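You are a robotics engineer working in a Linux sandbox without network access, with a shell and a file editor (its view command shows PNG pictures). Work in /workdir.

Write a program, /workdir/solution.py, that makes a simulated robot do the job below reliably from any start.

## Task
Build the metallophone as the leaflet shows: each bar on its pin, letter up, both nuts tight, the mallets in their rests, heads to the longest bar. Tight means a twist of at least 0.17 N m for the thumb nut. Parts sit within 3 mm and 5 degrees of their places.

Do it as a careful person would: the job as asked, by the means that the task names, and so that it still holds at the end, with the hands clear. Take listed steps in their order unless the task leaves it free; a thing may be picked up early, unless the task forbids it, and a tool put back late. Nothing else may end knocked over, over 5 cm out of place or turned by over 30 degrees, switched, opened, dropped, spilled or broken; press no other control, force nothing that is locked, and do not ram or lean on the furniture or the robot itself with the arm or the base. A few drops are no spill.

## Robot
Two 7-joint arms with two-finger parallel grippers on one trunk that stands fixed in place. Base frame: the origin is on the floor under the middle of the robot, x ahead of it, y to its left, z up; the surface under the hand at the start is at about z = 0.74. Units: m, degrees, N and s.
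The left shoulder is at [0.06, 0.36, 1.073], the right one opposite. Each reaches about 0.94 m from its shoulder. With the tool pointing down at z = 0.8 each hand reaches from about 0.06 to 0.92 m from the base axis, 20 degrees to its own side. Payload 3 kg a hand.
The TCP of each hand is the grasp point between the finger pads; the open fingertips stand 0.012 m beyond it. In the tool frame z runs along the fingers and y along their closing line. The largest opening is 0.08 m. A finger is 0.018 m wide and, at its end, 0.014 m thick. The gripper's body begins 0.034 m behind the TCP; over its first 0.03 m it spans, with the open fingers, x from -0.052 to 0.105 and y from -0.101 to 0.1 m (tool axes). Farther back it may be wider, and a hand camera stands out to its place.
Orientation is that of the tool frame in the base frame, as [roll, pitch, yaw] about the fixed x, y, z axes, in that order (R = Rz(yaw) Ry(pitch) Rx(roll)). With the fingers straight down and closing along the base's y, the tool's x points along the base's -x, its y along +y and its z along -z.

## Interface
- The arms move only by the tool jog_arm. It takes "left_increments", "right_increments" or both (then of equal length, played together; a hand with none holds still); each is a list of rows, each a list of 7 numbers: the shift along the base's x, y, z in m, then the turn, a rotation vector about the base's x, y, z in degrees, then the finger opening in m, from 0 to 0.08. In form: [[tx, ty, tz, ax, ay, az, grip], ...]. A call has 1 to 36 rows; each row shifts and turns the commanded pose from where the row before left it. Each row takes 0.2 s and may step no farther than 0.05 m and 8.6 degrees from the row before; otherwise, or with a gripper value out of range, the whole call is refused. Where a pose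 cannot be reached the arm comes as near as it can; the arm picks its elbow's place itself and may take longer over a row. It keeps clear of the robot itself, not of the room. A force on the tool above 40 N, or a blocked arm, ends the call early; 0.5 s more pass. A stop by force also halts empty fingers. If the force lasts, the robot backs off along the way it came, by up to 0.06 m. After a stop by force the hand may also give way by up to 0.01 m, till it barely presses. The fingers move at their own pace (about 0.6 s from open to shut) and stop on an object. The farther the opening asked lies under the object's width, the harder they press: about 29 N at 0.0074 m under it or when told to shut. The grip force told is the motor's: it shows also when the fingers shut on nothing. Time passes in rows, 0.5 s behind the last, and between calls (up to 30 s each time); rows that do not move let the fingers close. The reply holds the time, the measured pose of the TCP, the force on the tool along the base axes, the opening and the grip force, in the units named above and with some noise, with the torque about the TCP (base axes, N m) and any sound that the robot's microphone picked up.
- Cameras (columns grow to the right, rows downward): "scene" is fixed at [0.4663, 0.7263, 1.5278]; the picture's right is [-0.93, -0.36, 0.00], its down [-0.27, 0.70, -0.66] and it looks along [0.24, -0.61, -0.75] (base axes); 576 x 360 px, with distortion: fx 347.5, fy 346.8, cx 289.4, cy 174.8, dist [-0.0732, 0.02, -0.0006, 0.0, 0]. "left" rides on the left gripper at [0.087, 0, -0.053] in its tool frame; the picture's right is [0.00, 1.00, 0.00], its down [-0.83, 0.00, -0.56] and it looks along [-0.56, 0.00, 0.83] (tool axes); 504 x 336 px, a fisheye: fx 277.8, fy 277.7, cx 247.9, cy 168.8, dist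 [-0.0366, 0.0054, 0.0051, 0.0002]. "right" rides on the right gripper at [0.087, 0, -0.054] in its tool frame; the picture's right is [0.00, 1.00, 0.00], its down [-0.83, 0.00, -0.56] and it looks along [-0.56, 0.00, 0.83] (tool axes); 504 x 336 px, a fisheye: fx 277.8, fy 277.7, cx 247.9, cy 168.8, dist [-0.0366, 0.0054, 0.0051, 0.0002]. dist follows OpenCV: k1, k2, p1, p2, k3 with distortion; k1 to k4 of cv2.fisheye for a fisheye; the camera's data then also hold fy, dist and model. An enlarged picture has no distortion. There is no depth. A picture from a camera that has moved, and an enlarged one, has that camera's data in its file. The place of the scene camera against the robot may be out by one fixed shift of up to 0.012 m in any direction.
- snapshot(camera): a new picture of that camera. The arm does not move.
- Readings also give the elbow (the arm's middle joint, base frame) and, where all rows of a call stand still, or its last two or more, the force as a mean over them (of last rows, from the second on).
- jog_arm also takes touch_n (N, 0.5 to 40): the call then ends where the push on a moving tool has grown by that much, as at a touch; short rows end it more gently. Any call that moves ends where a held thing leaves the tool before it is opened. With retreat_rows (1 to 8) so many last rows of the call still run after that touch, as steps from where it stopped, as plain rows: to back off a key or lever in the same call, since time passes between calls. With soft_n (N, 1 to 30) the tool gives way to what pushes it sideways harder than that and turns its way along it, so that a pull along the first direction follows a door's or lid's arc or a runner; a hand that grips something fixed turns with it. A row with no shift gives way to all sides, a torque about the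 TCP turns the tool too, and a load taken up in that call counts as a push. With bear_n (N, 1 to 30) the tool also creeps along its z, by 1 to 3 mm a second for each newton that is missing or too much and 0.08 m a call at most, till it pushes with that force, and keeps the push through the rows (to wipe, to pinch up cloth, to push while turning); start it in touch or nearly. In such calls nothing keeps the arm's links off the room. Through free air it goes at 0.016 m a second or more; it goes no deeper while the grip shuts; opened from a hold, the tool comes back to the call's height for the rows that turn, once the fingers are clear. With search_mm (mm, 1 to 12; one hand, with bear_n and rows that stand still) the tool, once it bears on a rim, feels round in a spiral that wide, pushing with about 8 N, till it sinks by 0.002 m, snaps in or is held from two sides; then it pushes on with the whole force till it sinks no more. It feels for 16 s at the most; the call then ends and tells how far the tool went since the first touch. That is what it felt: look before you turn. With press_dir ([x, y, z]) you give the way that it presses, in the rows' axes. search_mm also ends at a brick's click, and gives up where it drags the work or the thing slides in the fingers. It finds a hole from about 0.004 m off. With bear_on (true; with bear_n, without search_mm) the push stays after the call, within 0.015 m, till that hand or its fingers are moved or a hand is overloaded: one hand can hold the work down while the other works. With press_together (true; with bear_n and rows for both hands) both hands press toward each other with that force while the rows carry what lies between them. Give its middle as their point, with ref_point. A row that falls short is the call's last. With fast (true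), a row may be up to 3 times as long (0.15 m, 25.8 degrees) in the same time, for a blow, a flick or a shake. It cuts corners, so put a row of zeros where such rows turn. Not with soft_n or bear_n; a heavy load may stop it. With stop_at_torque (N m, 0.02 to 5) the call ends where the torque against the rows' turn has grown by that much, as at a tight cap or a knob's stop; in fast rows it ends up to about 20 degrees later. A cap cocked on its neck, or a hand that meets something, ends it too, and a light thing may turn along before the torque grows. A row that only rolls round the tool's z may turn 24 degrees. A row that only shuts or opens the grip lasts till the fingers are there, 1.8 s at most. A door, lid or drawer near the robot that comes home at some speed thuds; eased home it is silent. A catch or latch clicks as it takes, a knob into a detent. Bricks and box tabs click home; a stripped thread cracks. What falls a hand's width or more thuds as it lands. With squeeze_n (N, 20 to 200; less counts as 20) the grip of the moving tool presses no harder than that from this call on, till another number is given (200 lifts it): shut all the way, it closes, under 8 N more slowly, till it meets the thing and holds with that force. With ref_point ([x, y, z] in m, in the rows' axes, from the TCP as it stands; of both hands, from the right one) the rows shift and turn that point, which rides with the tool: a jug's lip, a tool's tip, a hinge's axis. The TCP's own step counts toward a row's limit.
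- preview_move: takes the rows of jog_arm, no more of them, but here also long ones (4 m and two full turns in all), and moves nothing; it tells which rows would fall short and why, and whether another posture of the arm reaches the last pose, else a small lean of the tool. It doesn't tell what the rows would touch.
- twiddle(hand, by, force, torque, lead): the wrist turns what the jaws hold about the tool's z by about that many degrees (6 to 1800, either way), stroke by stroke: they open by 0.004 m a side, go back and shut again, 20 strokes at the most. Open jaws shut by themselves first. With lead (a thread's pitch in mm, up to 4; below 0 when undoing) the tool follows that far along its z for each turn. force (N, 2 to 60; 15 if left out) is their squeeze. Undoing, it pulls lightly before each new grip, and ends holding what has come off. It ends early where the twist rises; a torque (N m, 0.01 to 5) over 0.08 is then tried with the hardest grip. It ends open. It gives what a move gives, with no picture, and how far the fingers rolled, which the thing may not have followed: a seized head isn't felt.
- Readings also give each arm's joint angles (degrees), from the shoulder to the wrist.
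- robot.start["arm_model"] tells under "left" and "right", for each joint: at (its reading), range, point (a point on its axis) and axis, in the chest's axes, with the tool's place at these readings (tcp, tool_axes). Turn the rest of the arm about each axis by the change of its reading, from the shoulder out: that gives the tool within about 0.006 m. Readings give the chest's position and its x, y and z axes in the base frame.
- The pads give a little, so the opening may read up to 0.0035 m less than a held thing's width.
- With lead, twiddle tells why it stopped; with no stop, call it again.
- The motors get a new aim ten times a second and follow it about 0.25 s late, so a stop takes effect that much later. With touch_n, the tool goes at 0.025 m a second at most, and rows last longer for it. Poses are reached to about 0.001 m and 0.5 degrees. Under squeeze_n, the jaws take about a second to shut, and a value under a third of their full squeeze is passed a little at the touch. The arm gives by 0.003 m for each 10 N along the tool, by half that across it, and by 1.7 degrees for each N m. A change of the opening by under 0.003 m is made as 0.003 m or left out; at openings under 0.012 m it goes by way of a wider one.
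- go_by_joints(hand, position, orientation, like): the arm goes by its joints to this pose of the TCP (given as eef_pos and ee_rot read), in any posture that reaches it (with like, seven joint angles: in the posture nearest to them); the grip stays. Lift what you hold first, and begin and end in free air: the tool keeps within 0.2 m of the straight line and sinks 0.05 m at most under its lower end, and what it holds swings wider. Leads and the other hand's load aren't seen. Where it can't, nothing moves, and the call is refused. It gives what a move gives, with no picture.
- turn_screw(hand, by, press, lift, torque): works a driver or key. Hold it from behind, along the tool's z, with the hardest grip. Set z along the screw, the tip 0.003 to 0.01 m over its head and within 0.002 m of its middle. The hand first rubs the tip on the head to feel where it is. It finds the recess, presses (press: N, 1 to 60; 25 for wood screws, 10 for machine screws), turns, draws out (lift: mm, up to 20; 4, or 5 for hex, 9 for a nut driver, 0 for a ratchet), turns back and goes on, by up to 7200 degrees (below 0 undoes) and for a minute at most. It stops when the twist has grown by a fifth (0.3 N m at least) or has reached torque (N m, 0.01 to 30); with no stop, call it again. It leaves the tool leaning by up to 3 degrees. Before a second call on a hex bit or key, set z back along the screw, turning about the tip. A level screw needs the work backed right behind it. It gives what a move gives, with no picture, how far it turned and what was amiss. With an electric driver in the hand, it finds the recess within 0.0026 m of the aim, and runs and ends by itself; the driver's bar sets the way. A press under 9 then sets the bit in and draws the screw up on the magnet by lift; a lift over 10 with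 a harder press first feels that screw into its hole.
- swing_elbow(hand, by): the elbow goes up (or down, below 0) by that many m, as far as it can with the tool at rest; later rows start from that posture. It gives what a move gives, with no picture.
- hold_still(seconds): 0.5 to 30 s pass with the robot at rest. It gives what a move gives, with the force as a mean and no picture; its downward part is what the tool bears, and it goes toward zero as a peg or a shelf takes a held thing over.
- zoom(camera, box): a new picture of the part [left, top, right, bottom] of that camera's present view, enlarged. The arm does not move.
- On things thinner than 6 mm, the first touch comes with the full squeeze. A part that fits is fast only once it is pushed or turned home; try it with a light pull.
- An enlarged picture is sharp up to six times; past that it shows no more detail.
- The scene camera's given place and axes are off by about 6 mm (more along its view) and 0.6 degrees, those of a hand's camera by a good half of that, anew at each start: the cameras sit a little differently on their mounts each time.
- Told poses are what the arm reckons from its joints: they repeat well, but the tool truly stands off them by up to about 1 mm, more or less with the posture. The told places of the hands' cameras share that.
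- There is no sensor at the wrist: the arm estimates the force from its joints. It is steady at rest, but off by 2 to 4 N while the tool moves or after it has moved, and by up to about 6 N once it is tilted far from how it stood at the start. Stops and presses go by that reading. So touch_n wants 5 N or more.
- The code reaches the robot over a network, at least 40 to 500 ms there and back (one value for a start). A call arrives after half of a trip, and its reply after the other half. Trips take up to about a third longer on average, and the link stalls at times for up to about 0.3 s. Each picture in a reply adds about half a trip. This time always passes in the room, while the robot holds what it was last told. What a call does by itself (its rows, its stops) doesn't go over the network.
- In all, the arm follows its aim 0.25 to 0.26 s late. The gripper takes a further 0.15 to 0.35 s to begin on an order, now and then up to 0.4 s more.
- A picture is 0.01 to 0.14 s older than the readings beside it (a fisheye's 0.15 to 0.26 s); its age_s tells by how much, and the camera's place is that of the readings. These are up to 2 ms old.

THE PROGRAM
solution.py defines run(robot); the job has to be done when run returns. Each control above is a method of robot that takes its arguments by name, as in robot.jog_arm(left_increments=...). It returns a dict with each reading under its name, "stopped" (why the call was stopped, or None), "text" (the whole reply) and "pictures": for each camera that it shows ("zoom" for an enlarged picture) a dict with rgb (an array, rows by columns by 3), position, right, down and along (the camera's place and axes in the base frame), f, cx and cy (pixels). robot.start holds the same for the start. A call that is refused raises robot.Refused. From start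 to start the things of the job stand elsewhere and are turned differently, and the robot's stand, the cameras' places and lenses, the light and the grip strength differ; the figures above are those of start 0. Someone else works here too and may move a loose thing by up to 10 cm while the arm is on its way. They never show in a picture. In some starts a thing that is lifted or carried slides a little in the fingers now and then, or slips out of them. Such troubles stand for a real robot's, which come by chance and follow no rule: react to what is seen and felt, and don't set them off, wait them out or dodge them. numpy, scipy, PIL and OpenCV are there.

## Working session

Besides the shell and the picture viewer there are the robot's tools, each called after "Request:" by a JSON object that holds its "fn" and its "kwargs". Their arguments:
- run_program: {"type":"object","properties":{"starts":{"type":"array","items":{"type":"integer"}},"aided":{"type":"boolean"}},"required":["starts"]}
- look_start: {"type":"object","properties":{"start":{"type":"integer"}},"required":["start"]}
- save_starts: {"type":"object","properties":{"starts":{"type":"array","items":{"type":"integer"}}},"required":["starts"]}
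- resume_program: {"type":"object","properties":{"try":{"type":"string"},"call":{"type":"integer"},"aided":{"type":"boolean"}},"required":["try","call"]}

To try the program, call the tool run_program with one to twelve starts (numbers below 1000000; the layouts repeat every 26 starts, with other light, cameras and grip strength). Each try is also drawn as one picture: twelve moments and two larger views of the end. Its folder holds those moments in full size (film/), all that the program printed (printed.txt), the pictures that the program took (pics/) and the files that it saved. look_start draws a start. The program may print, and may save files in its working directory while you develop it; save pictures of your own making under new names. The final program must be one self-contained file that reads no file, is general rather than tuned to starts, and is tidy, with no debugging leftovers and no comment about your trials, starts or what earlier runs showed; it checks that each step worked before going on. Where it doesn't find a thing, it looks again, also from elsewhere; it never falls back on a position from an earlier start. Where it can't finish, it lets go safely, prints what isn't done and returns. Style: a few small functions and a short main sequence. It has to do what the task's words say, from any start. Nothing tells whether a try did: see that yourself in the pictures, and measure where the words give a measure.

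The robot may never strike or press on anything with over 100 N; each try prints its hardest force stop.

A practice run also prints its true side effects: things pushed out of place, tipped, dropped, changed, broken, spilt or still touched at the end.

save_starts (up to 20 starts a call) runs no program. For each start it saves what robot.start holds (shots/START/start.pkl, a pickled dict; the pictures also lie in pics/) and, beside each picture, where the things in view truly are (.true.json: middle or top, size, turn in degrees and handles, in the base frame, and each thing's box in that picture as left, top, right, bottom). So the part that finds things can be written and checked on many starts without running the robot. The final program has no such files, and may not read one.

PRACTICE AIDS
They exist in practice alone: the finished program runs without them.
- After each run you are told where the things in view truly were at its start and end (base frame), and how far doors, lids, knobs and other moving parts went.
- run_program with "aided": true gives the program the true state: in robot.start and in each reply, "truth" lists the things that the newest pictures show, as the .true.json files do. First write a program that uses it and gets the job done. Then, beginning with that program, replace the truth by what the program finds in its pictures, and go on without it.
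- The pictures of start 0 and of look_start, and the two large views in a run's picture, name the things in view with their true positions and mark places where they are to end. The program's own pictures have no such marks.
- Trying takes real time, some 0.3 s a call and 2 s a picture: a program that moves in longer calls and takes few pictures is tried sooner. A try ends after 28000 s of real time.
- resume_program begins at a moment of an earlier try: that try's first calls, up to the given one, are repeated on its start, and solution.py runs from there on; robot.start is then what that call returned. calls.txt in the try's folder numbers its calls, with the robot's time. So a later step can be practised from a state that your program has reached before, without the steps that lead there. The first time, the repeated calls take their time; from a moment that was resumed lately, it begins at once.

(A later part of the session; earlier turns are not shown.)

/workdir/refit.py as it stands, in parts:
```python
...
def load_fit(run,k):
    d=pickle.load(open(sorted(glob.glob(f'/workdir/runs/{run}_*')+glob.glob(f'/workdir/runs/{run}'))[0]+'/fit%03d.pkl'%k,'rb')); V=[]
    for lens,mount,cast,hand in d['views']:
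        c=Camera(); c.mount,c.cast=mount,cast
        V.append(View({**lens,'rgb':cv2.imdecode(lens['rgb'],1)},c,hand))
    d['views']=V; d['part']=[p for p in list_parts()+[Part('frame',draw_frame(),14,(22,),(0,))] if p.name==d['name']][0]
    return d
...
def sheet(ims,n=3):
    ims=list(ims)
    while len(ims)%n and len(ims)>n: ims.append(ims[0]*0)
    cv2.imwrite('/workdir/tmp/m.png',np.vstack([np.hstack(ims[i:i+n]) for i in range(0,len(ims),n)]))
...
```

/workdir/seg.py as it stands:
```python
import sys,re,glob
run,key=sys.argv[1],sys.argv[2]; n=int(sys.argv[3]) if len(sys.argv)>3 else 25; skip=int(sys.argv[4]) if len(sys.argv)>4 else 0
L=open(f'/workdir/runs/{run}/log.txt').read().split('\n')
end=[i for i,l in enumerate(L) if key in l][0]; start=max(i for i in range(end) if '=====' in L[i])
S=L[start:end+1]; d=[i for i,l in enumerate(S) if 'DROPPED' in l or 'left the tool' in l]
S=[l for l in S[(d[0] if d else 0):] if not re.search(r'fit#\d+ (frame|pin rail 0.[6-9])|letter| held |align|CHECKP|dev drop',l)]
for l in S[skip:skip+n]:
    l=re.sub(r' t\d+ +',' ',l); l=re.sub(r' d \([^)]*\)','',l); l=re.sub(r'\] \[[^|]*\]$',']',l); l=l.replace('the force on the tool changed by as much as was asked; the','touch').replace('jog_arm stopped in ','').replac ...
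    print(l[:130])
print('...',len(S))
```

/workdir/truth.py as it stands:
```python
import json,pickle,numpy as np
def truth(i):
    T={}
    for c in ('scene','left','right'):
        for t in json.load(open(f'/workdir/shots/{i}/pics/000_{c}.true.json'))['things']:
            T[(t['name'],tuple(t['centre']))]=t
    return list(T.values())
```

View /workdir/tmp/m.png

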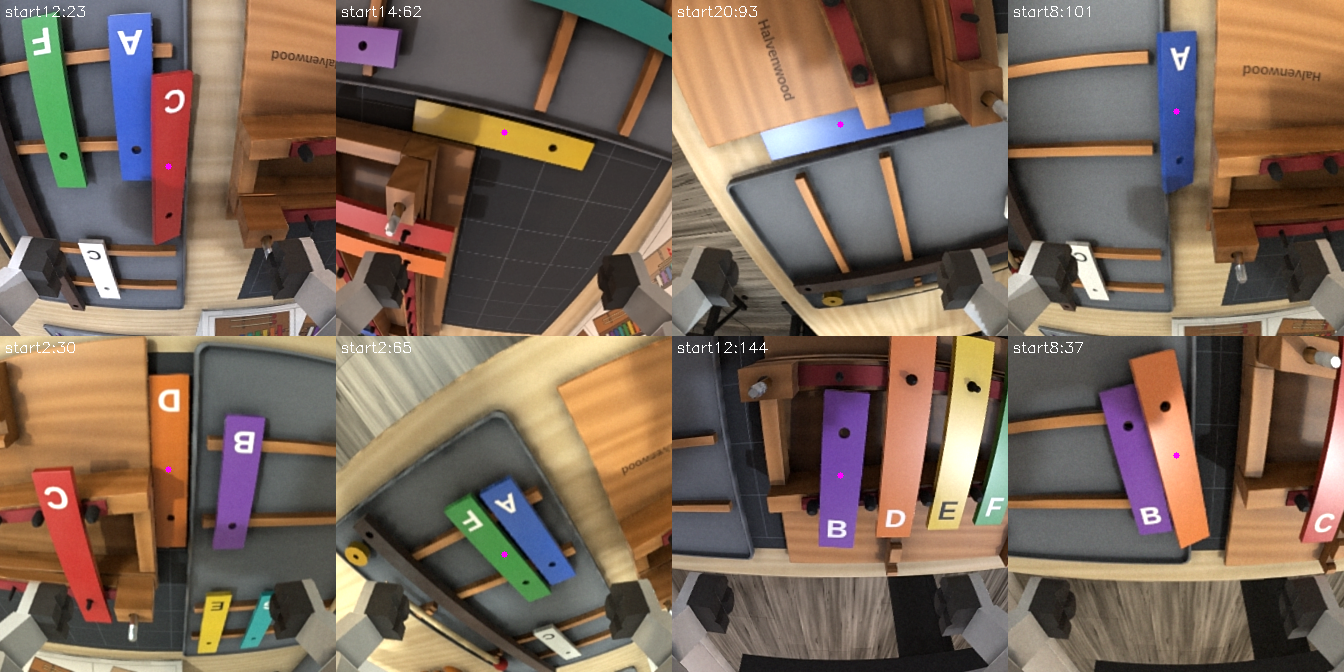

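```bash
cd /workdir && for a in "044_start12 FAILED.thumb 8" "044_start22 FAILED.thumb 8" "044_start2 FAILED.thumb 14" "044_start3 FAILED.keeper 14" "044_start8 FAILED.keeper 8" "044_start3 FAILED.mallet 16" "044_start6 FAILED.pin 7"; do set -- $a; echo "## $a"; python3 seg.py $1 "$(echo $2 | tr . ' ')" $3; done
```

```text
## 044_start12 FAILED.thumb 8
1068 DROPPED thumb nut [740.8 309.3 870.1|0.4 0.3 89.8]
1072 recognise thumb nut 0 None 
1089 recognise thumb nut 0.85 [755.4 320.7 743.7|-0.1 -0.8 0.0] err (0.3 0.8 4.2) tilt 180
1092 fit#227 thumb nut 0.72 [755.4 321.2 735.5|0.2 -0.5 0.0] err (0.3 1.2 -4) tilt 180
1092 face thumb nut 0.72 0.88
1092 choose thumb nut 644 left [0 0 15.2|0 0 90.0] [755.4 321.2 735.5|0 0 0.0]
1096 fit#228 thumb nut 0.6 [755 315.3 740.5|-26.2 -0.7 0.3] err (-0.1 -1.8 0.3) tilt 180
1096 MISHAP thumb nut it lies otherwise than it seemed
... 22
## 044_start22 FAILED.thumb 8
868 DROPPED thumb nut [751.7 248 871.9|-0.1 -0.1 90.0]
872 recognise thumb nut 0 None 
889 recognise thumb nut 1.02 [703.6 274.2 763.0|-0.9 3.8 0] err (-15 -1.7 23.4) tilt 0
892 fit#165 thumb nut 0.47 [707.9 274.2 756.4|-1.3 5.5 -0.1] err (-10.5 -1.6 16.8) tilt 0
895 recognise thumb nut 0.86 [686.5 274.9 787.7|0.5 -1 0] err (-32.6 -1.2 48.2) tilt 0
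898 fit#167 thumb nut 0.25 [688.7 274.7 783.1|0.5 -0.5 0.0] err (-30.4 -1.3 43.6) tilt 0
901 recognise thumb nut 1.12 [701.2 274 763.3|-0.8 4 0] err (-17.3 -1.9 23.8) tilt 0
904 fit#169 thumb nut 0.31 [702 274.5 763.9|-0.8 3.9 0] err (-16.5 -1.4 24.3) tilt 0
... 12
## 044_start2 FAILED.thumb 14
1181 DROPPED thumb nut [653.4 -296.8 870.3|-0.1 -0.1 -89.9]
1185 recognise thumb nut 1.14 [590.4 -325.5 731.2|-0.8 -0.5 0.0] err (-1.7 6.6 -13.3) tilt 180
1189 fit#212 thumb nut 0.79 [594.1 -331.5 738.7|-0.2 -0.6 0.0] err (2 0.6 -5.8) tilt 180
1189 face thumb nut 0.78 0.89
1189 choose thumb nut 1 right [0 0 15.2|0 0 -90.0] [594.1 -331.5 738.7|0 0 0.0]
1194 fit#213 thumb nut 0.74 [591.1 -331.8 741.1|0.3 -0.2 0.0] err (-0.9 0.2 -3.4) tilt 180
1199 fit#214 thumb nut 0.79 [591 -331.7 741.0|0.7 0.1 0.0] err (-1 0.2 -3.5) tilt 180
1201 STOP row 8 (right hand): touch 
1201 blocked (0.4 0.8 7.1 -0.1 -0.2 -0.1) (1.5 -0.7 1.7)
1203 gripped 0.0222 [0.1 0.4 -22.4|0.5 0.3 90.1] (-0 -0.5 7.2 0.2 0.2 -0.1) (1.5 -0.4 0.4)
1209 comes_free (5.36 9.75)
1211 MISHAP thumb nut the hand didn't get there
1215 recognise thumb nut 0 None 
1232 recognise thumb nut 1.02 [540 -90.2 744.5|0 -0.1 0] err (-9 -0.2 5) tilt 180
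... 24
## 044_start3 FAILED.keeper 14
524 DROPPED keeper strip [603.6 134 870.2|-0.2 0.1 -90.4]
528 recognise keeper strip 0.59 [643.1 -291.6 755.4|9.9 3.6 174.8] err (27.8 -399.7 -14.6) tilt 40
528 choose keeper strip 80 right [-30 0 6.0|0 0 0.0] [603.2 134.1 771.1|0 0 -90.5]
538 fit#138 keeper strip 0.42 [639.4 -287.7 748.6|7.5 2.7 176.2] err (24.2 -396 -21.5) tilt 40
543 fit#139 keeper strip 0.39 [639.3 -287.6 748.5|7 2.7 176.2] err (24.2 -395.9 -21.6) tilt 40
543 MISHAP keeper strip it isn't where it was
548 recognise keeper strip 0.71 [735.2 -295.5 747.8|-0.6 1.4 175.8] err (120.1 -404.5 -22.2) tilt 40
548 choose keeper strip 321 right [0 0 13.7|0 -12 0.0] [603.2 134.1 771.1|0 0 -90.5]
558 fit#140 keeper strip 0.38 [742.1 -294.3 745.2|-1.5 2.5 176.0] err (126.9 -403.4 -24.8) tilt 40
558 MISHAP keeper strip it isn't where it was
562 recognise keeper strip 0.68 [743.5 -294.7 749.3|-1 0.2 175.8] err (128.5 -403.8 -20.7) tilt 40
562 choose keeper strip 101 right [0 0 12.5|0 0 0.0] [603.2 134.1 771.1|0 0 -90.5]
572 fit#141 keeper strip 0.41 [726.5 -291.1 770.6|-1.5 -1 175.8] err (111.6 -400.2 0.6) tilt 40
577 fit#142 keeper strip 0.45 [727.4 -291 769.2|-1.3 -0.8 175.8] err (112.4 -400.1 -0.8) tilt 40
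... 55
## 044_start8 FAILED.keeper 8
881 DROPPED keeper strip [638 -6.6 870.6|0.1 0 -108.9]
885 recognise keeper strip 0.46 [705.5 -179.8 757.3|0.3 0.6 90.2] err (811.5 58.3 717.3) tilt 163
902 recognise keeper strip 0.36 [509.7 -224.9 754.9|-0.9 1.2 162.2] err (615.6 13 714.9) tilt 163
905 recognise keeper strip 0.42 [653.5 254.2 794.5|-1.6 -0.3 176.8] err (759.5 492.1 754.5) tilt 163
908 recognise keeper strip 0.56 [817.6 453.8 753.1|-4.7 0.8 91.7] err (923.2 691.9 713.1) tilt 163
908 choose keeper strip 62 left [0 0 12.5|0 0 180.0] [754.5 71.5 808.5|0 0 -89.3]
919 fit#192 keeper strip 0.26 [829.5 462 741.7|-4.8 -2.7 90.8] err (935 699.7 701.7) tilt 163
919 MISHAP keeper strip it isn't where it was
... 68
## 044_start3 FAILED.mallet 16
874 DROPPED mallet [751.8 476.3 870.4|-0.2 0 13.1]
878 recognise mallet 0.84 [770.1 505.3 751.7|0 -0.4 -0.3] err (3.1 -2.7 -1.3) tilt 111
878 choose mallet 90 left [10 0 9.7|0 -12 0.0] [611.9 134.3 766.9|0 0 90.0]
886 fit#185 mallet 0.81 [767.4 506.4 750.5|0 -2.1 -0.6] err (0.4 -1.6 -2.5) tilt 111
891 fit#186 mallet 0.82 [767.4 506.4 750.4|0 -2.1 -0.6] err (0.4 -1.6 -2.6) tilt 111
894 gripped 0.0072 [-12 -0.5 -7.7|0.2 10 0.1] (0.2 0.5 0.3 -0.1 -0.1 -0.1) (-0.5 -1 -2.9)
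900 fit#187 mallet 0.67 [612.4 133.6 794.6|-0.2 0.5 90.1] err (0.4 -1.4 -2.4) tilt 112
903 fit#189 mallet 0.61 [615.8 132.1 789.9|-0.9 0.1 90.9] err (-0.2 -0.9 -3.1) tilt 111
907 fit#191 mallet 0.74 [611.5 129.4 789.2|-0.3 0 91.1] err (0.5 -0.6 -3.8) tilt 103
911 fit#193 mallet 0.7 [609.7 128.4 788.4|-0.1 -0.7 91.2] err (-0.3 -0.6 -2.6) tilt 101
915 fit#195 mallet 0.65 [610 128.8 786.9|-0.1 -0.6 91.3] err (0 -0.2 -3.1) tilt 102
917 STOP row 3 (left hand): touch c
919 fit#197 mallet 0.77 [611.8 127.9 787.0|0 -0.4 91.4] err (-0.2 -0.1 -3) tilt 103
919 lowered 4 (-1.24 -0.74 19.75 -0 -0.36 0.14) (-0.7 -1.7 2.3)
922 fit#198 mallet 0.82 [611 129.8 792.7|0 0.1 91.8] err (-0 -0.2 -2.3) tilt 103
925 fit#200 mallet 0.82 [611.2 129.5 787.0|-0.1 0.1 91.3] err (0.2 -0.5 -2) tilt 103
... 323
## 044_start6 FAILED.pin 7
93 DROPPED pin rail [749.6 102.9 877.7|0.2 -0.2 115.9]
97 recognise pin rail 0 None 
114 recognise pin rail 0.62 [693 51 743.9|5.5 -2.1 96.0] err (-44.4 -65.4 -19.7) tilt 113
117 recognise pin rail 0.57 [674.4 1.9 781.9|1.2 3.7 92.7] err (-64.3 -113 18.4) tilt 113
120 recognise pin rail 0.59 [691.3 54.8 746.1|4.9 -3.3 96.7] err (-46.2 -62 -17.5) tilt 113
137 recognise pin rail 0.64 [686.4 22.1 757.8|5.7 0 94.7] err (-51 -93.8 -5.8) tilt 113
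140 recognise pin rail 0.61 [690.4 51.2 747.2|5.5 -3.7 96.9] err (-46.9 -65.7 -16.4) tilt 113
... 22
```

```bash
cd /workdir && python3 - <<'E'
from truth import truth
for i in range(26):
    print(i,[(t['centre'],t['yaw'],t.get('tilt')) for t in truth(i) if 'nut' in t['name'] and (t.get('tilt') or 0)>2], [(t['centre'],t['yaw'],t['size']) for t in truth(i) if 'tray' in t['name']] if i==16 else '')
E
grep -A22 "===== thumb" runs/040_start16/log.txt | cut -c1-170 | head -40; cat tmp/exp_n.py | head -40
```

```text
0 [] 
1 [] 
2 [] 
3 [] 
4 [] 
5 [([0.595, 0.499, 0.752], -57.0, 7), ([0.562, -0.33, 0.749], 12.0, 27)] 
6 [] 
7 [] 
8 [] 
9 [] 
10 [] 
11 [] 
12 [([0.586, 0.532, 0.752], 166.0, 7)] 
13 [] 
14 [] 
15 [] 
16 [([0.583, -0.118, 0.752], 52.0, 7)] [([0.763, -0.185, 0.749], -89.0, [0.215, 0.385, 0.018])]
17 [] 
18 [] 
19 [] 
20 [] 
21 [] 
22 [] 
23 [] 
24 [] 
25 [] 
520 t993 ===== thumb nut
520 t993 CHECKPOINT 520
520 t993 choose thumb nut 1 left [0.0 0.0 15.2|0.0 0.0 90.0] [750.9 304.5 815.6|-0.0 0.0 0.3] [19.4 55.6 13.5 58.1 -12.1 67.6 -58.1]
524 t1009   fit#140 thumb nut 0.9 [574.4 526.8 745.7|-0.1 0.1 -0.0] d (0.6 -0.4 2.9 -0.3 0.2 -0) err (0.4 -1.2 -0.8) tilt 0
529 t1015   fit#141 thumb nut 0.94 [574.3 527.5 746.7|0.4 0.0 -0.0] d (-0 0.7 1 0.5 -0.1 -0) err (0.3 -0.5 0.2) tilt 0
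532 t1023 gripped 0.0244 [0.2 0.1 -15.1|0.8 0.2 -90.1] (-0.1 -0.1 -0 -0.2 0.4 0.1) (0.1 0.2 -1.4)
538 t1027 comes_free (19.54 14.04)
544 t1041 END real 1737

def _tr(arm, tag):
    r = arm.robot.snapshot(camera=arm.side)
    s = "; ".join("%s %s yaw %s tilt %s" % (t["name"][-4:], t["centre"], t["yaw"], t["tilt"]) for t in r["truth"] if ("nut" in t["name"] or "tray" in t["name"]) and t["centre"][1] > 0.3)
    log(tag, s, arm.width, arm.force, arm.tq)
def carry(arm, part, goal):
    nut = pose(part.pose[:3, 3] + (0, 0, 0.013))
    arm.grip(0.032); arm.move(raised(arm.aim, 0.03), 0.01); arm.grip(0)
    for way in (0, 180, 90, 270, 45, 0, 180):
        T = nut @ pose(yaw=way) @ pose_mm(16.5, 0, 12)
        if arm.heading(T)[1] > 90: T = T @ pose(yaw=180)
        arm.move(raised(T, 0.02)); arm.move(raised(T, 0.002), 0.005)
        arm.move(raised(T, -0.014), 0.002, touch_n=32); _tr(arm, "press %d" % way)
        arm.robot.hold_still(seconds=5); _tr(arm, "  held")
        arm.move(raised(T, 0.02), 0.01); _tr(arm, "  off")
    raise Unfinished("experiment")
def clear_hands(bench): pass
_note = Arm.note
def note(self, reply):
    self.tq = np.array(reply[self.side + "_torque"]); return _note(self, reply)
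Arm.note = note
```

```bash
cd /workdir && for r in 032 033 034 035 036 037 038; do echo "## $r"; grep -vE "fit#|CHECKP|choose|=====" runs/${r}_start16/log.txt | cut -c1-190 | awk 'NR<=4 || NR%5==0' | head -8; done; python3 - <<'E'
from refit import *
ims=[]
for k in (140,141):
    d=load_fit('040_start16',k)
    ims.append(cv2.resize(d['views'][-1].lens['rgb'][...,::-1],(504,504)))
ims.append(cv2.copyMakeBorder(d['views'][-2].lens['rgb'][...,::-1].copy(),0,168,0,0,0))
sheet(ims,3)
E
```

```text
## 032
536 t1010 gripped 0.0244 [-0.5 -0.1 -15.1|0.9 -0.8 -89.7] (0.5 0.1 -0.1 0.1 -0 -0.3) (1 2.3 -0.1)
537 t1010 gripped thumb nut [0.574, 0.528, 0.753] yaw 180.0 tilt 0; pin rail tray [0.765, 0.453, 0.749] yaw -90.0 tilt 0 0.0244 (1 2.3 -0.1)
539 t1012 yaw 8 thumb nut [0.574, 0.528, 0.753] yaw -180.0 tilt 0; pin rail tray [0.765, 0.453, 0.749] yaw -90.0 tilt 0 0.0239 (-0.2 1.5 -1.3)
541 t1013 yaw -8 thumb nut [0.574, 0.528, 0.753] yaw 180.0 tilt 0; pin rail tray [0.765, 0.453, 0.749] yaw -90.0 tilt 0 0.0239 (0.7 1.3 0.7)
543 t1015 yaw 16 thumb nut [0.574, 0.528, 0.753] yaw 180.0 tilt 0; pin rail tray [0.765, 0.453, 0.749] yaw -90.0 tilt 0 0.0232 (1.2 -1.9 1)
553 t1023 lift 0.012 thumb nut [0.574, 0.53, 0.766] yaw 174.0 tilt 0; pin rail tray [0.755, 0.434, 0.755] yaw -96.0 tilt 2 0.0242 (3 -0.1 -3.6)
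562 t1040 STOP jog_arm stopped in row 6 (left hand): the held thing left the tool; the commanded pose is now the measured one
571 t1048 pitch 8 thumb nut [0.584, 0.532, 0.754] yaw 173.0 tilt 0; pin rail tray [0.764, 0.434, 0.749] yaw -97.0 tilt 0 0.0 (1 1.9 -0.6)
## 033
536 t1011 gripped 0.0244 [-0.9 -0.1 -15.5|0.1 -0.5 -89.7] (0.9 0.1 0.3 0.1 -0 -0.3) (2.8 -0.2 -0.1)
## 034
536 t1011 gripped 0.0244 [-0.1 -0.2 -14.9|0.5 -0.3 -89.9] (0.2 0.2 -0.3 0.1 0.1 -0.1) (2.1 0.6 0.2)
537 t1011 gripped  nut [0.574, 0.528, 0.753] yaw 180.0 tilt 0; tray [0.765, 0.453, 0.749] yaw -90.0 tilt 0 0.0244 (2.1 0.6 0.2) (-0.2 0.17 0.04)
543 t1021 regripped  nut [0.574, 0.527, 0.753] yaw -180.0 tilt 0; tray [0.765, 0.452, 0.749] yaw -90.0 tilt 0 0.0244 (0.4 0.6 0.1) (0.01 0.03 -0.25)
545 t1022   roll 6  nut [0.574, 0.528, 0.754] yaw -180.0 tilt 1; tray [0.765, 0.453, 0.749] yaw -90.0 tilt 0 0.0246 (1.3 -0.4 3.4) (0.49 0.24 -0.13)
547 t1024   roll -6  nut [0.574, 0.527, 0.754] yaw -180.0 tilt 0; tray [0.765, 0.453, 0.749] yaw -90.0 tilt 0 0.0246 (-0.5 -1 6.7) (-0.19 0.3 0.02)
562 t1037   roll 10  nut [0.574, 0.527, 0.754] yaw -180.0 tilt 1; tray [0.765, 0.453, 0.749] yaw -90.0 tilt 0 0.0246 (0.5 0.2 7.7) (0.68 0.42 -0.27)
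576 t1053 open  nut [0.572, 0.528, 0.754] yaw -180.0 tilt 1; tray [0.763, 0.454, 0.749] yaw -90.0 tilt 0 0.0322 (-0.6 0.3 -1.4) (0.06 -0.01 -0.09)
590 t1066 lift test  nut [0.57, 0.526, 0.754] yaw -179.0 tilt 0; tray [0.762, 0.453, 0.749] yaw -89.0 tilt 0 0.0244 (0.6 1.1 -0.5) (0.11 0.21 -0.01)
## 035
536 t1011 gripped 0.0244 [0.3 -0.2 -15.1|-0.1 0.7 -89.8] (-0.3 0.2 -0.1 0.1 -0 -0.2) (2.2 0.2 0.1)
542 t1023 STOP jog_arm stopped in row 12 (left hand): the force on the tool changed by as much as was asked; the 
543 t1023 press 0  nut [0.575, 0.528, 0.753] yaw 180.0 tilt 1; tray [0.766, 0.453, 0.749] yaw -90.0 tilt 0 0.0 (0.4 -0.7 5.9) (0.04 0.24 0.01)
545 t1029   held  nut [0.575, 0.528, 0.753] yaw 180.0 tilt 1; tray [0.766, 0.453, 0.749] yaw -90.0 tilt 0 0.0 (0.4 -0.7 5.9) (0.04 0.24 0.01)
547 t1031   off  nut [0.575, 0.528, 0.753] yaw 180.0 tilt 0; tray [0.765, 0.453, 0.749] yaw -90.0 tilt 0 0.0 (0.6 0.1 1) (-0.04 0.05 -0.14)
558 t1052 STOP jog_arm stopped in row 11 (left hand): the force on the tool changed by as much as was asked; the 
567 t1066 press 270  nut [0.578, 0.528, 0.753] yaw 180.0 tilt 0; tray [0.769, 0.453, 0.749] yaw -90.0 tilt 0 0.0 (0.5 2.1 3.9) (-0.12 0.02 -0.12)
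577 t1089   held  nut [0.579, 0.529, 0.753] yaw 180.0 tilt 0; tray [0.77, 0.453, 0.749] yaw -90.0 tilt 0 0.0 (-0.9 -0.7 4.1) (-0.02 -0.05 0.02)
## 036
536 t1010 gripped 0.0244 [0.1 0.5 -15.0|-0.2 -0.2 -89.8] (-0.1 -0.5 -0.2 -0 -0.1 -0.2) (1.2 1.9 -1)
539 t1012 comes_free 0.2716654188782257 (9.49 10.13)
542 t1017 STOP jog_arm stopped in row 8 (left hand): the held thing left the tool; the commanded pose is now the measured one
542 t1017 MISHAP thumb nut the hand didn't get there
546 t1022 recognise thumb nut 1.27 [688.3 454.7 744.7|-4.2 -0.7 0.0] err (3.2 -4.8 -7.8) tilt 9
## 037
536 t1011 gripped 0.0244 [0.2 0.1 -15.8|0.2 -0.3 -90.2] (-0.2 -0.1 0.6 0.1 0 0.2) (2.2 0.1 -0.1)
540 t1014 comes_free 0.493904408722558 (4.4 4.04)
543 t1019 STOP jog_arm stopped in row 9 (left hand): the held thing left the tool; the commanded pose is now the measured one
543 t1019 MISHAP thumb nut the hand didn't get there
547 t1024 recognise thumb nut 1.23 [689.8 445.5 747.5|-4.1 -1.1 0.0] err (1.7 -3.1 -5) tilt 11
576 t1064 recognise thumb nut 1.18 [687.4 448.3 746.8|-2.8 -0.8 0.0] err (0.3 -2.4 -5.7) tilt 12
607 t1114 recognise frame 0.69 [702.3 115.8 736.7|-0.0 -0.0 -98.9] err (0.3 -0.2 -2.8) tilt 0
630 t1154 recognise thumb nut 0.94 [719.7 381.5 742.0|1.4 1.1 0.0] err (15.8 -27.6 -38.5) tilt 9
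## 038
536 t1011 gripped 0.0244 [-0.1 -0.0 -14.6|0.8 -0.5 -89.7] (0.1 -0 -0.6 0.1 -0 -0.3) (2.4 -0.4 -1)
542 t1015 comes_free (13.44 14.32 20.73)
544 t1019 STOP jog_arm stopped in row 9 (left hand): the held thing left the tool; the commanded pose is now the measured one
544 t1019 MISHAP thumb nut the hand didn't get there
548 t1024 recognise thumb nut 1.19 [685.5 443.3 748.5|-4.1 -1.8 0.1] err (1.3 -2.2 -4) tilt 10
578 t1065 recognise thumb nut 1.17 [684.8 449.7 747.7|-3.0 -0.5 0.0] err (0.8 -2 -4.8) tilt 10
610 t1114 recognise frame 0.69 [700.6 114.4 736.0|-0.0 -0.0 -98.7] err (0.6 0.4 -3.5) tilt 0
634 t1152 recognise thumb nut 1.35 [716.2 401.0 755.5|-3.4 -0.7 0.0] err (5.1 -8.6 -15.1) tilt 6
```

View /workdir/tmp/m.png

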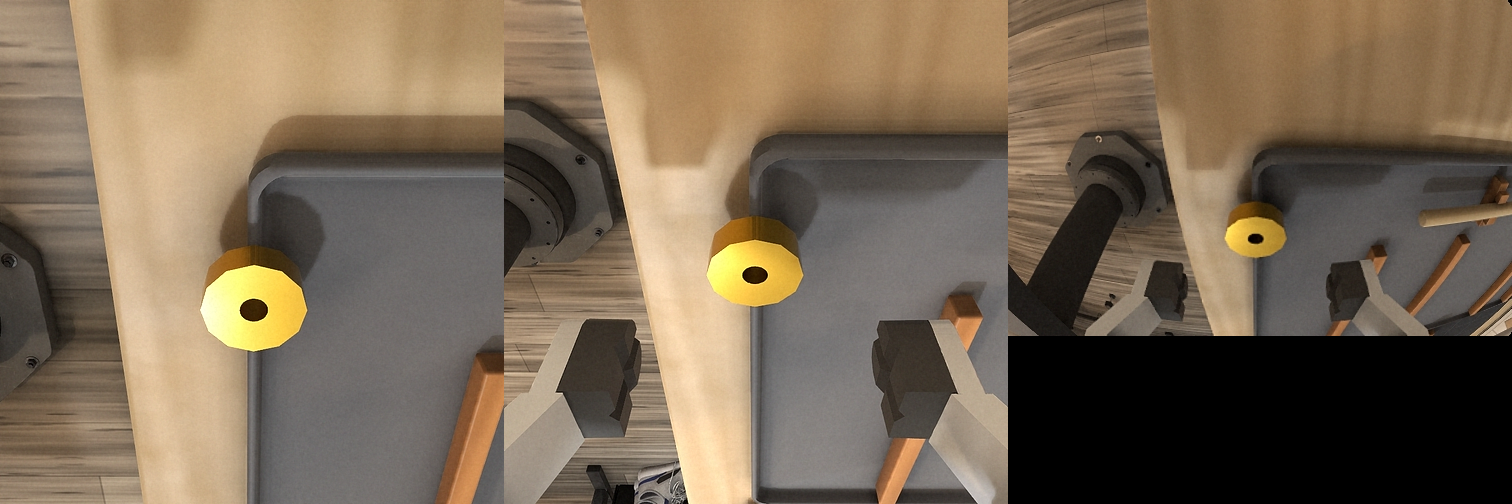

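```bash
cd /workdir && grep -H comes_free runs/04[0-4]_*/log.txt | sed 's|runs/||; s|/log.txt:[0-9]* t[0-9]* comes_free||' | tr -d '()' | sort -k2 -n -r | head -8; for d in runs/044_start{8,12,14,25}; do grep -B3 -A1 "above 40\|40 N" $d/log.txt | grep -v "fit#" | cut -c1-170 | sed "s|^|$(basename $d | cut -c10-) |"; done | head -40
```

```text
040_start16 19.54 14.04
044_start2 12.19 10.92
041_start31 8.65 25.96
044_start20 8.58 11.87
044_start24 7.43 20.43
040_start18 7.27 44.32
040_start21 6.54 28.38
044_start1 5.57 27.27
8 268 t614 face orange bar (1.79 0.74)
8 268 t614 choose orange bar 698 left [-25.0 0.0 12.7|0.0 -22.0 0.0] [666.0 303.0 736.0|0.0 0.0 10.1] [2.6 26.1 2.8 114.4 -2.0 39.4 -158.3]
8 275 t630 STOP jog_arm stopped in row 5 (left hand): the force on the tool passed its limit at 40 N (the readings are from after the stop); the commanded pose is now the m
8 275 t630 MISHAP orange bar the hand didn't get there
8 --
8 531 t1171 face blue bar (20.27 1.21)
8 531 t1171 choose blue bar 553 left [0.0 0.0 15.4|0.0 -30.0 0.0] [721.5 23.1 787.6|0.0 -0.0 -0.1] [30.4 63.2 15.6 50.1 -14.9 68.4 -61.9]
8 538 t1193 STOP jog_arm stopped in row 5 (left hand): the force on the tool passed its limit at 40 N (the readings are from after the stop); the commanded pose is now the 
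8 538 t1193 MISHAP blue bar the hand didn't get there
12 313 t813 face red bar (25.44 0.59)
12 313 t813 choose red bar 511 right [0.0 0.0 11.0|0.0 0.0 0.0] [602.7 -0.2 750.1|0.0 -0.0 0.0] [-21.9 16.7 4.8 104.1 -1.6 59.2 -16.6]
12 321 t841 STOP jog_arm stopped in row 4 (right hand): the force on the tool passed its limit at 40 N (the readings are from after the stop); the commanded pose is now the 
12 321 t841 MISHAP red bar the hand didn't get there
14 403 t819 letter yellow bar (0.03 0.02 0.03 0.02 0.02 0.01 0.02 0.01)
14 405 t825 STOP jog_arm stopped in row 7 (left hand): the force on the tool passed its limit at 40 N (the readings are from after the stop); the commanded pose is now the m
14 405 t825 blocked (-1 -0.7 9.5 1.5 -0.2 0.3) (0.1 0.3 3)
25 69 t188 gripped 0.0139 [-0.2 1.1 -34.3|0.1 -0.2 174.7] (0.2 0.2 0.3 0.1 -0.2 0.1) (-1.4 0 0.9)
25 71 t192 STOP jog_arm stopped in row 5 (left hand): the force on the tool passed its limit at 40 N (the readings are from after the stop); the commanded pose is now the me
25 71 t192 frame carried 0.0161
25 --
25 327 t699 handed 0.0241 [594.0 -21.4 950.0|-90.1 -0.4 -179.5] (3.2 -0.6 1.8) (-2.7 0.3 -0.6) [-16.8 36.2 35.4 116.7 90.2 66.7 -59.4]
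25 334 t714 held [-14.9 0.5 -12.5|-0.2 -0.5 179.9]
25 337 t722 STOP jog_arm stopped in row 1 (right hand): the force on the tool passed its limit at 40 N (the readings are from after the stop); the commanded pose is now the 
25 --
25 443 t972 held [26.8 0.3 -11.9|-0.1 0.4 -0.2]
25 445 t979 STOP jog_arm stopped in row 17 (right hand): the force on the tool changed by as much as was asked; the
25 446 t980 STOP jog_arm stopped in row 1 (right hand): the force on the tool passed its limit at 40 N (the readings are from after the stop); the commanded pose is now the 
```

```bash
cd /workdir && sed -n '/^55 .*choose frame/,/=====/p;/^[56][0-9] .*choose frame/,/=====/p' runs/044_start25/log.txt | uniq | cut -c1-190 | head -24; awk '$1>=316 && $1<=345' runs/044_start25/log.txt | cut -c1-250; awk '$1>=436 && $1<=452' runs/044_start25/log.txt | cut -c1-200
```

```text
55 t122 choose frame 0 left [0.0 1.3 34.0|0.0 0.0 -174.8] [680.0 77.5 740.0|0.0 0.0 -90.0] [-0.5 17.3 -18.7 104.3 6.4 59.2 -22.0]
61 t168   fit#2 frame 0.74 [791.0 75.8 739.7|-0.0 -0.0 -87.7] d (-0.7 0 1.5 -0 -0 -0.1) err (0 -0.2 0.2) tilt 0
66 t176   fit#3 frame 0.74 [791.1 75.6 739.7|0.0 -0.0 -87.7] d (0.1 0.1 0 0 -0 0) err (0.1 -0.4 0.2) tilt 0
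69 t188 gripped 0.0139 [-0.2 1.1 -34.3|0.1 -0.2 174.7] (0.2 0.2 0.3 0.1 -0.2 0.1) (-1.4 0 0.9)
71 t192 STOP jog_arm stopped in row 5 (left hand): the force on the tool passed its limit at 40 N (the readings are from after the stop); the commanded pose is now the measured one
71 t192 frame carried 0.0161
72 t194 STOP jog_arm stopped in row 4 (left hand): the force on the tool changed by as much as was asked; the c
78 t200   fit#4 frame 0.69 [757.9 76.2 739.5|-0.0 -0.0 -88.2] d (-0.3 -0.1 -32.3 -0.6 0.2 -0.1) err (0.9 -0.8 0) tilt 0
78 t200 choose frame 0 left [0.0 1.3 34.0|0.0 0.0 -174.8] [680.0 77.5 740.0|0.0 0.0 -90.0] [17.8 50.8 6.3 70.9 -5.7 58.8 -65.3]
82 t205   fit#5 frame 0.75 [757.8 76.4 739.5|0.0 -0.0 -88.2] d (-0.2 -0.1 -0 0 -0 0) err (0.8 -0.6 -0) tilt 0
87 t214   fit#6 frame 0.74 [757.8 76.4 739.6|0.0 -0.0 -88.2] d (-0.1 -0 0.1 -0 0 0) err (0.8 -0.6 0.1) tilt 0
90 t225 gripped 0.0139 [0.2 1.0 -33.9|0.0 -0.0 174.7] (-0.1 0.3 -0.1 0 0 0.1) (-1.5 -0.1 0.3)
92 t230 frame carried 0.0139
99 t239   fit#7 frame 0.72 [680.7 77.3 739.5|-0.0 -0.0 -90.0] d (0.5 0.7 -0.5 -0 0.1 -0.2) err (0.8 -0.7 0) tilt 0
99 t239 ===== pin rail
317 t675 STOP jog_arm stopped in row 9 (left hand): the force on the tool changed by as much as was asked; the c
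317 t675 blocked (-0.6 0.9 4.5 0.8 0.4 -0.3) (0.1 0.1 0.4)
319 t678 gripped 0.0238 [11.1 -0.1 -17.2|-0.2 -0.1 -179.8] (0.8 0.2 6.2 -0.2 -0.1 -0.2) (0.4 0.4 -0.3)
324 t686   fit#62 yellow bar 0.95 [609.3 -16.3 949.6|-90.1 0.4 0.5] d (-0.1 0.5 0.8 -0.1 -0.4 0.1) err (1.3 -0.3 -0.4) tilt 87
324 t686 held [11.2 -0.5 -16.4|-0.1 -0.4 -179.9]
327 t699 handed 0.0241 [594.0 -21.4 950.0|-90.1 -0.4 -179.5] (3.2 -0.6 1.8) (-2.7 0.3 -0.6) [-16.8 36.2 35.4 116.7 90.2 66.7 -59.4]
334 t714   fit#63 yellow bar 0.75 [601.8 -48.6 782.1|0.1 -0.5 0.2] d (-0.4 -0.1 -1.5 0 -0.5 -0.1) err (0.8 -0.6 -0.9) tilt 2
334 t714 held [-14.9 0.5 -12.5|-0.2 -0.5 179.9]
337 t722 STOP jog_arm stopped in row 1 (right hand): the force on the tool passed its limit at 40 N (the readings are from after the stop); the commanded pose is now the measured one
343 t737   fit#64 frame 0.62 [681.3 78.3 739.6|-0.0 0.0 -89.8] d (-1.8 0.7 0.9 -0 0 0.2) err (1.3 0.3 0.1) tilt 0
343 t737   fit#65 yellow bar 0.92 [602.8 -48.3 750.3|0.3 0.1 0.3] d (0.2 0.2 1.6 0.3 0.1 0.3) err (0.8 -0.3 -0.7) tilt 0
343 t737 face yellow bar (18.58 0.44)
343 t737 choose yellow bar 52 left [0.0 0.0 13.5|0.0 0.0 0.0] [716.0 135.4 787.6|0.0 0.0 0.2] [24.7 37.3 14.2 96.5 -12.0 47.6 44.3]
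436 t957 handed 0.0241 [642.4 -21.7 949.2|-89.8 -0.2 167.9] (4.2 -2.5 3.7) (-3.9 0.1 -0.2) [0.4 32.8 17.6 114.4 108.8 67.6 -61.8]
443 t972   fit#84 green bar 1.0 [602.7 -47.4 783.7|-0.2 0.1 -179.8] d (0.8 0.3 -1.1 0 0.3 -0.1) err (-0.3 -0.4 -1.3) tilt 0
443 t972 held [26.8 0.3 -11.9|-0.1 0.4 -0.2]
445 t979 STOP jog_arm stopped in row 17 (right hand): the force on the tool changed by as much as was asked; the
446 t980 STOP jog_arm stopped in row 1 (right hand): the force on the tool passed its limit at 40 N (the readings are from after the stop); the commanded pose is now the measured one
452 t994   fit#85 frame 0.67 [681.5 78.0 739.6|-0.0 -0.0 -89.8] d (0.1 0.7 -0.2 -0 0 0.1) err (1.5 0 0.1) tilt 0
452 t994   fit#86 green bar 0.88 [605.3 -46.2 749.4|0.0 0.2 -179.6] d (-2.2 -0.8 -0.4 0 0.2 0.3) err (1.3 -0.2 -1.6) tilt 0
452 t994 face green bar (18.76 0.47)
452 t994 choose green bar 61 left [0.0 0.0 13.5|0.0 0.0 0.0] [717.5 97.2 787.6|-0.0 0.0 0.2] [10.9 41.0 30.5 95.9 -25.8 50.2 52.1]
```

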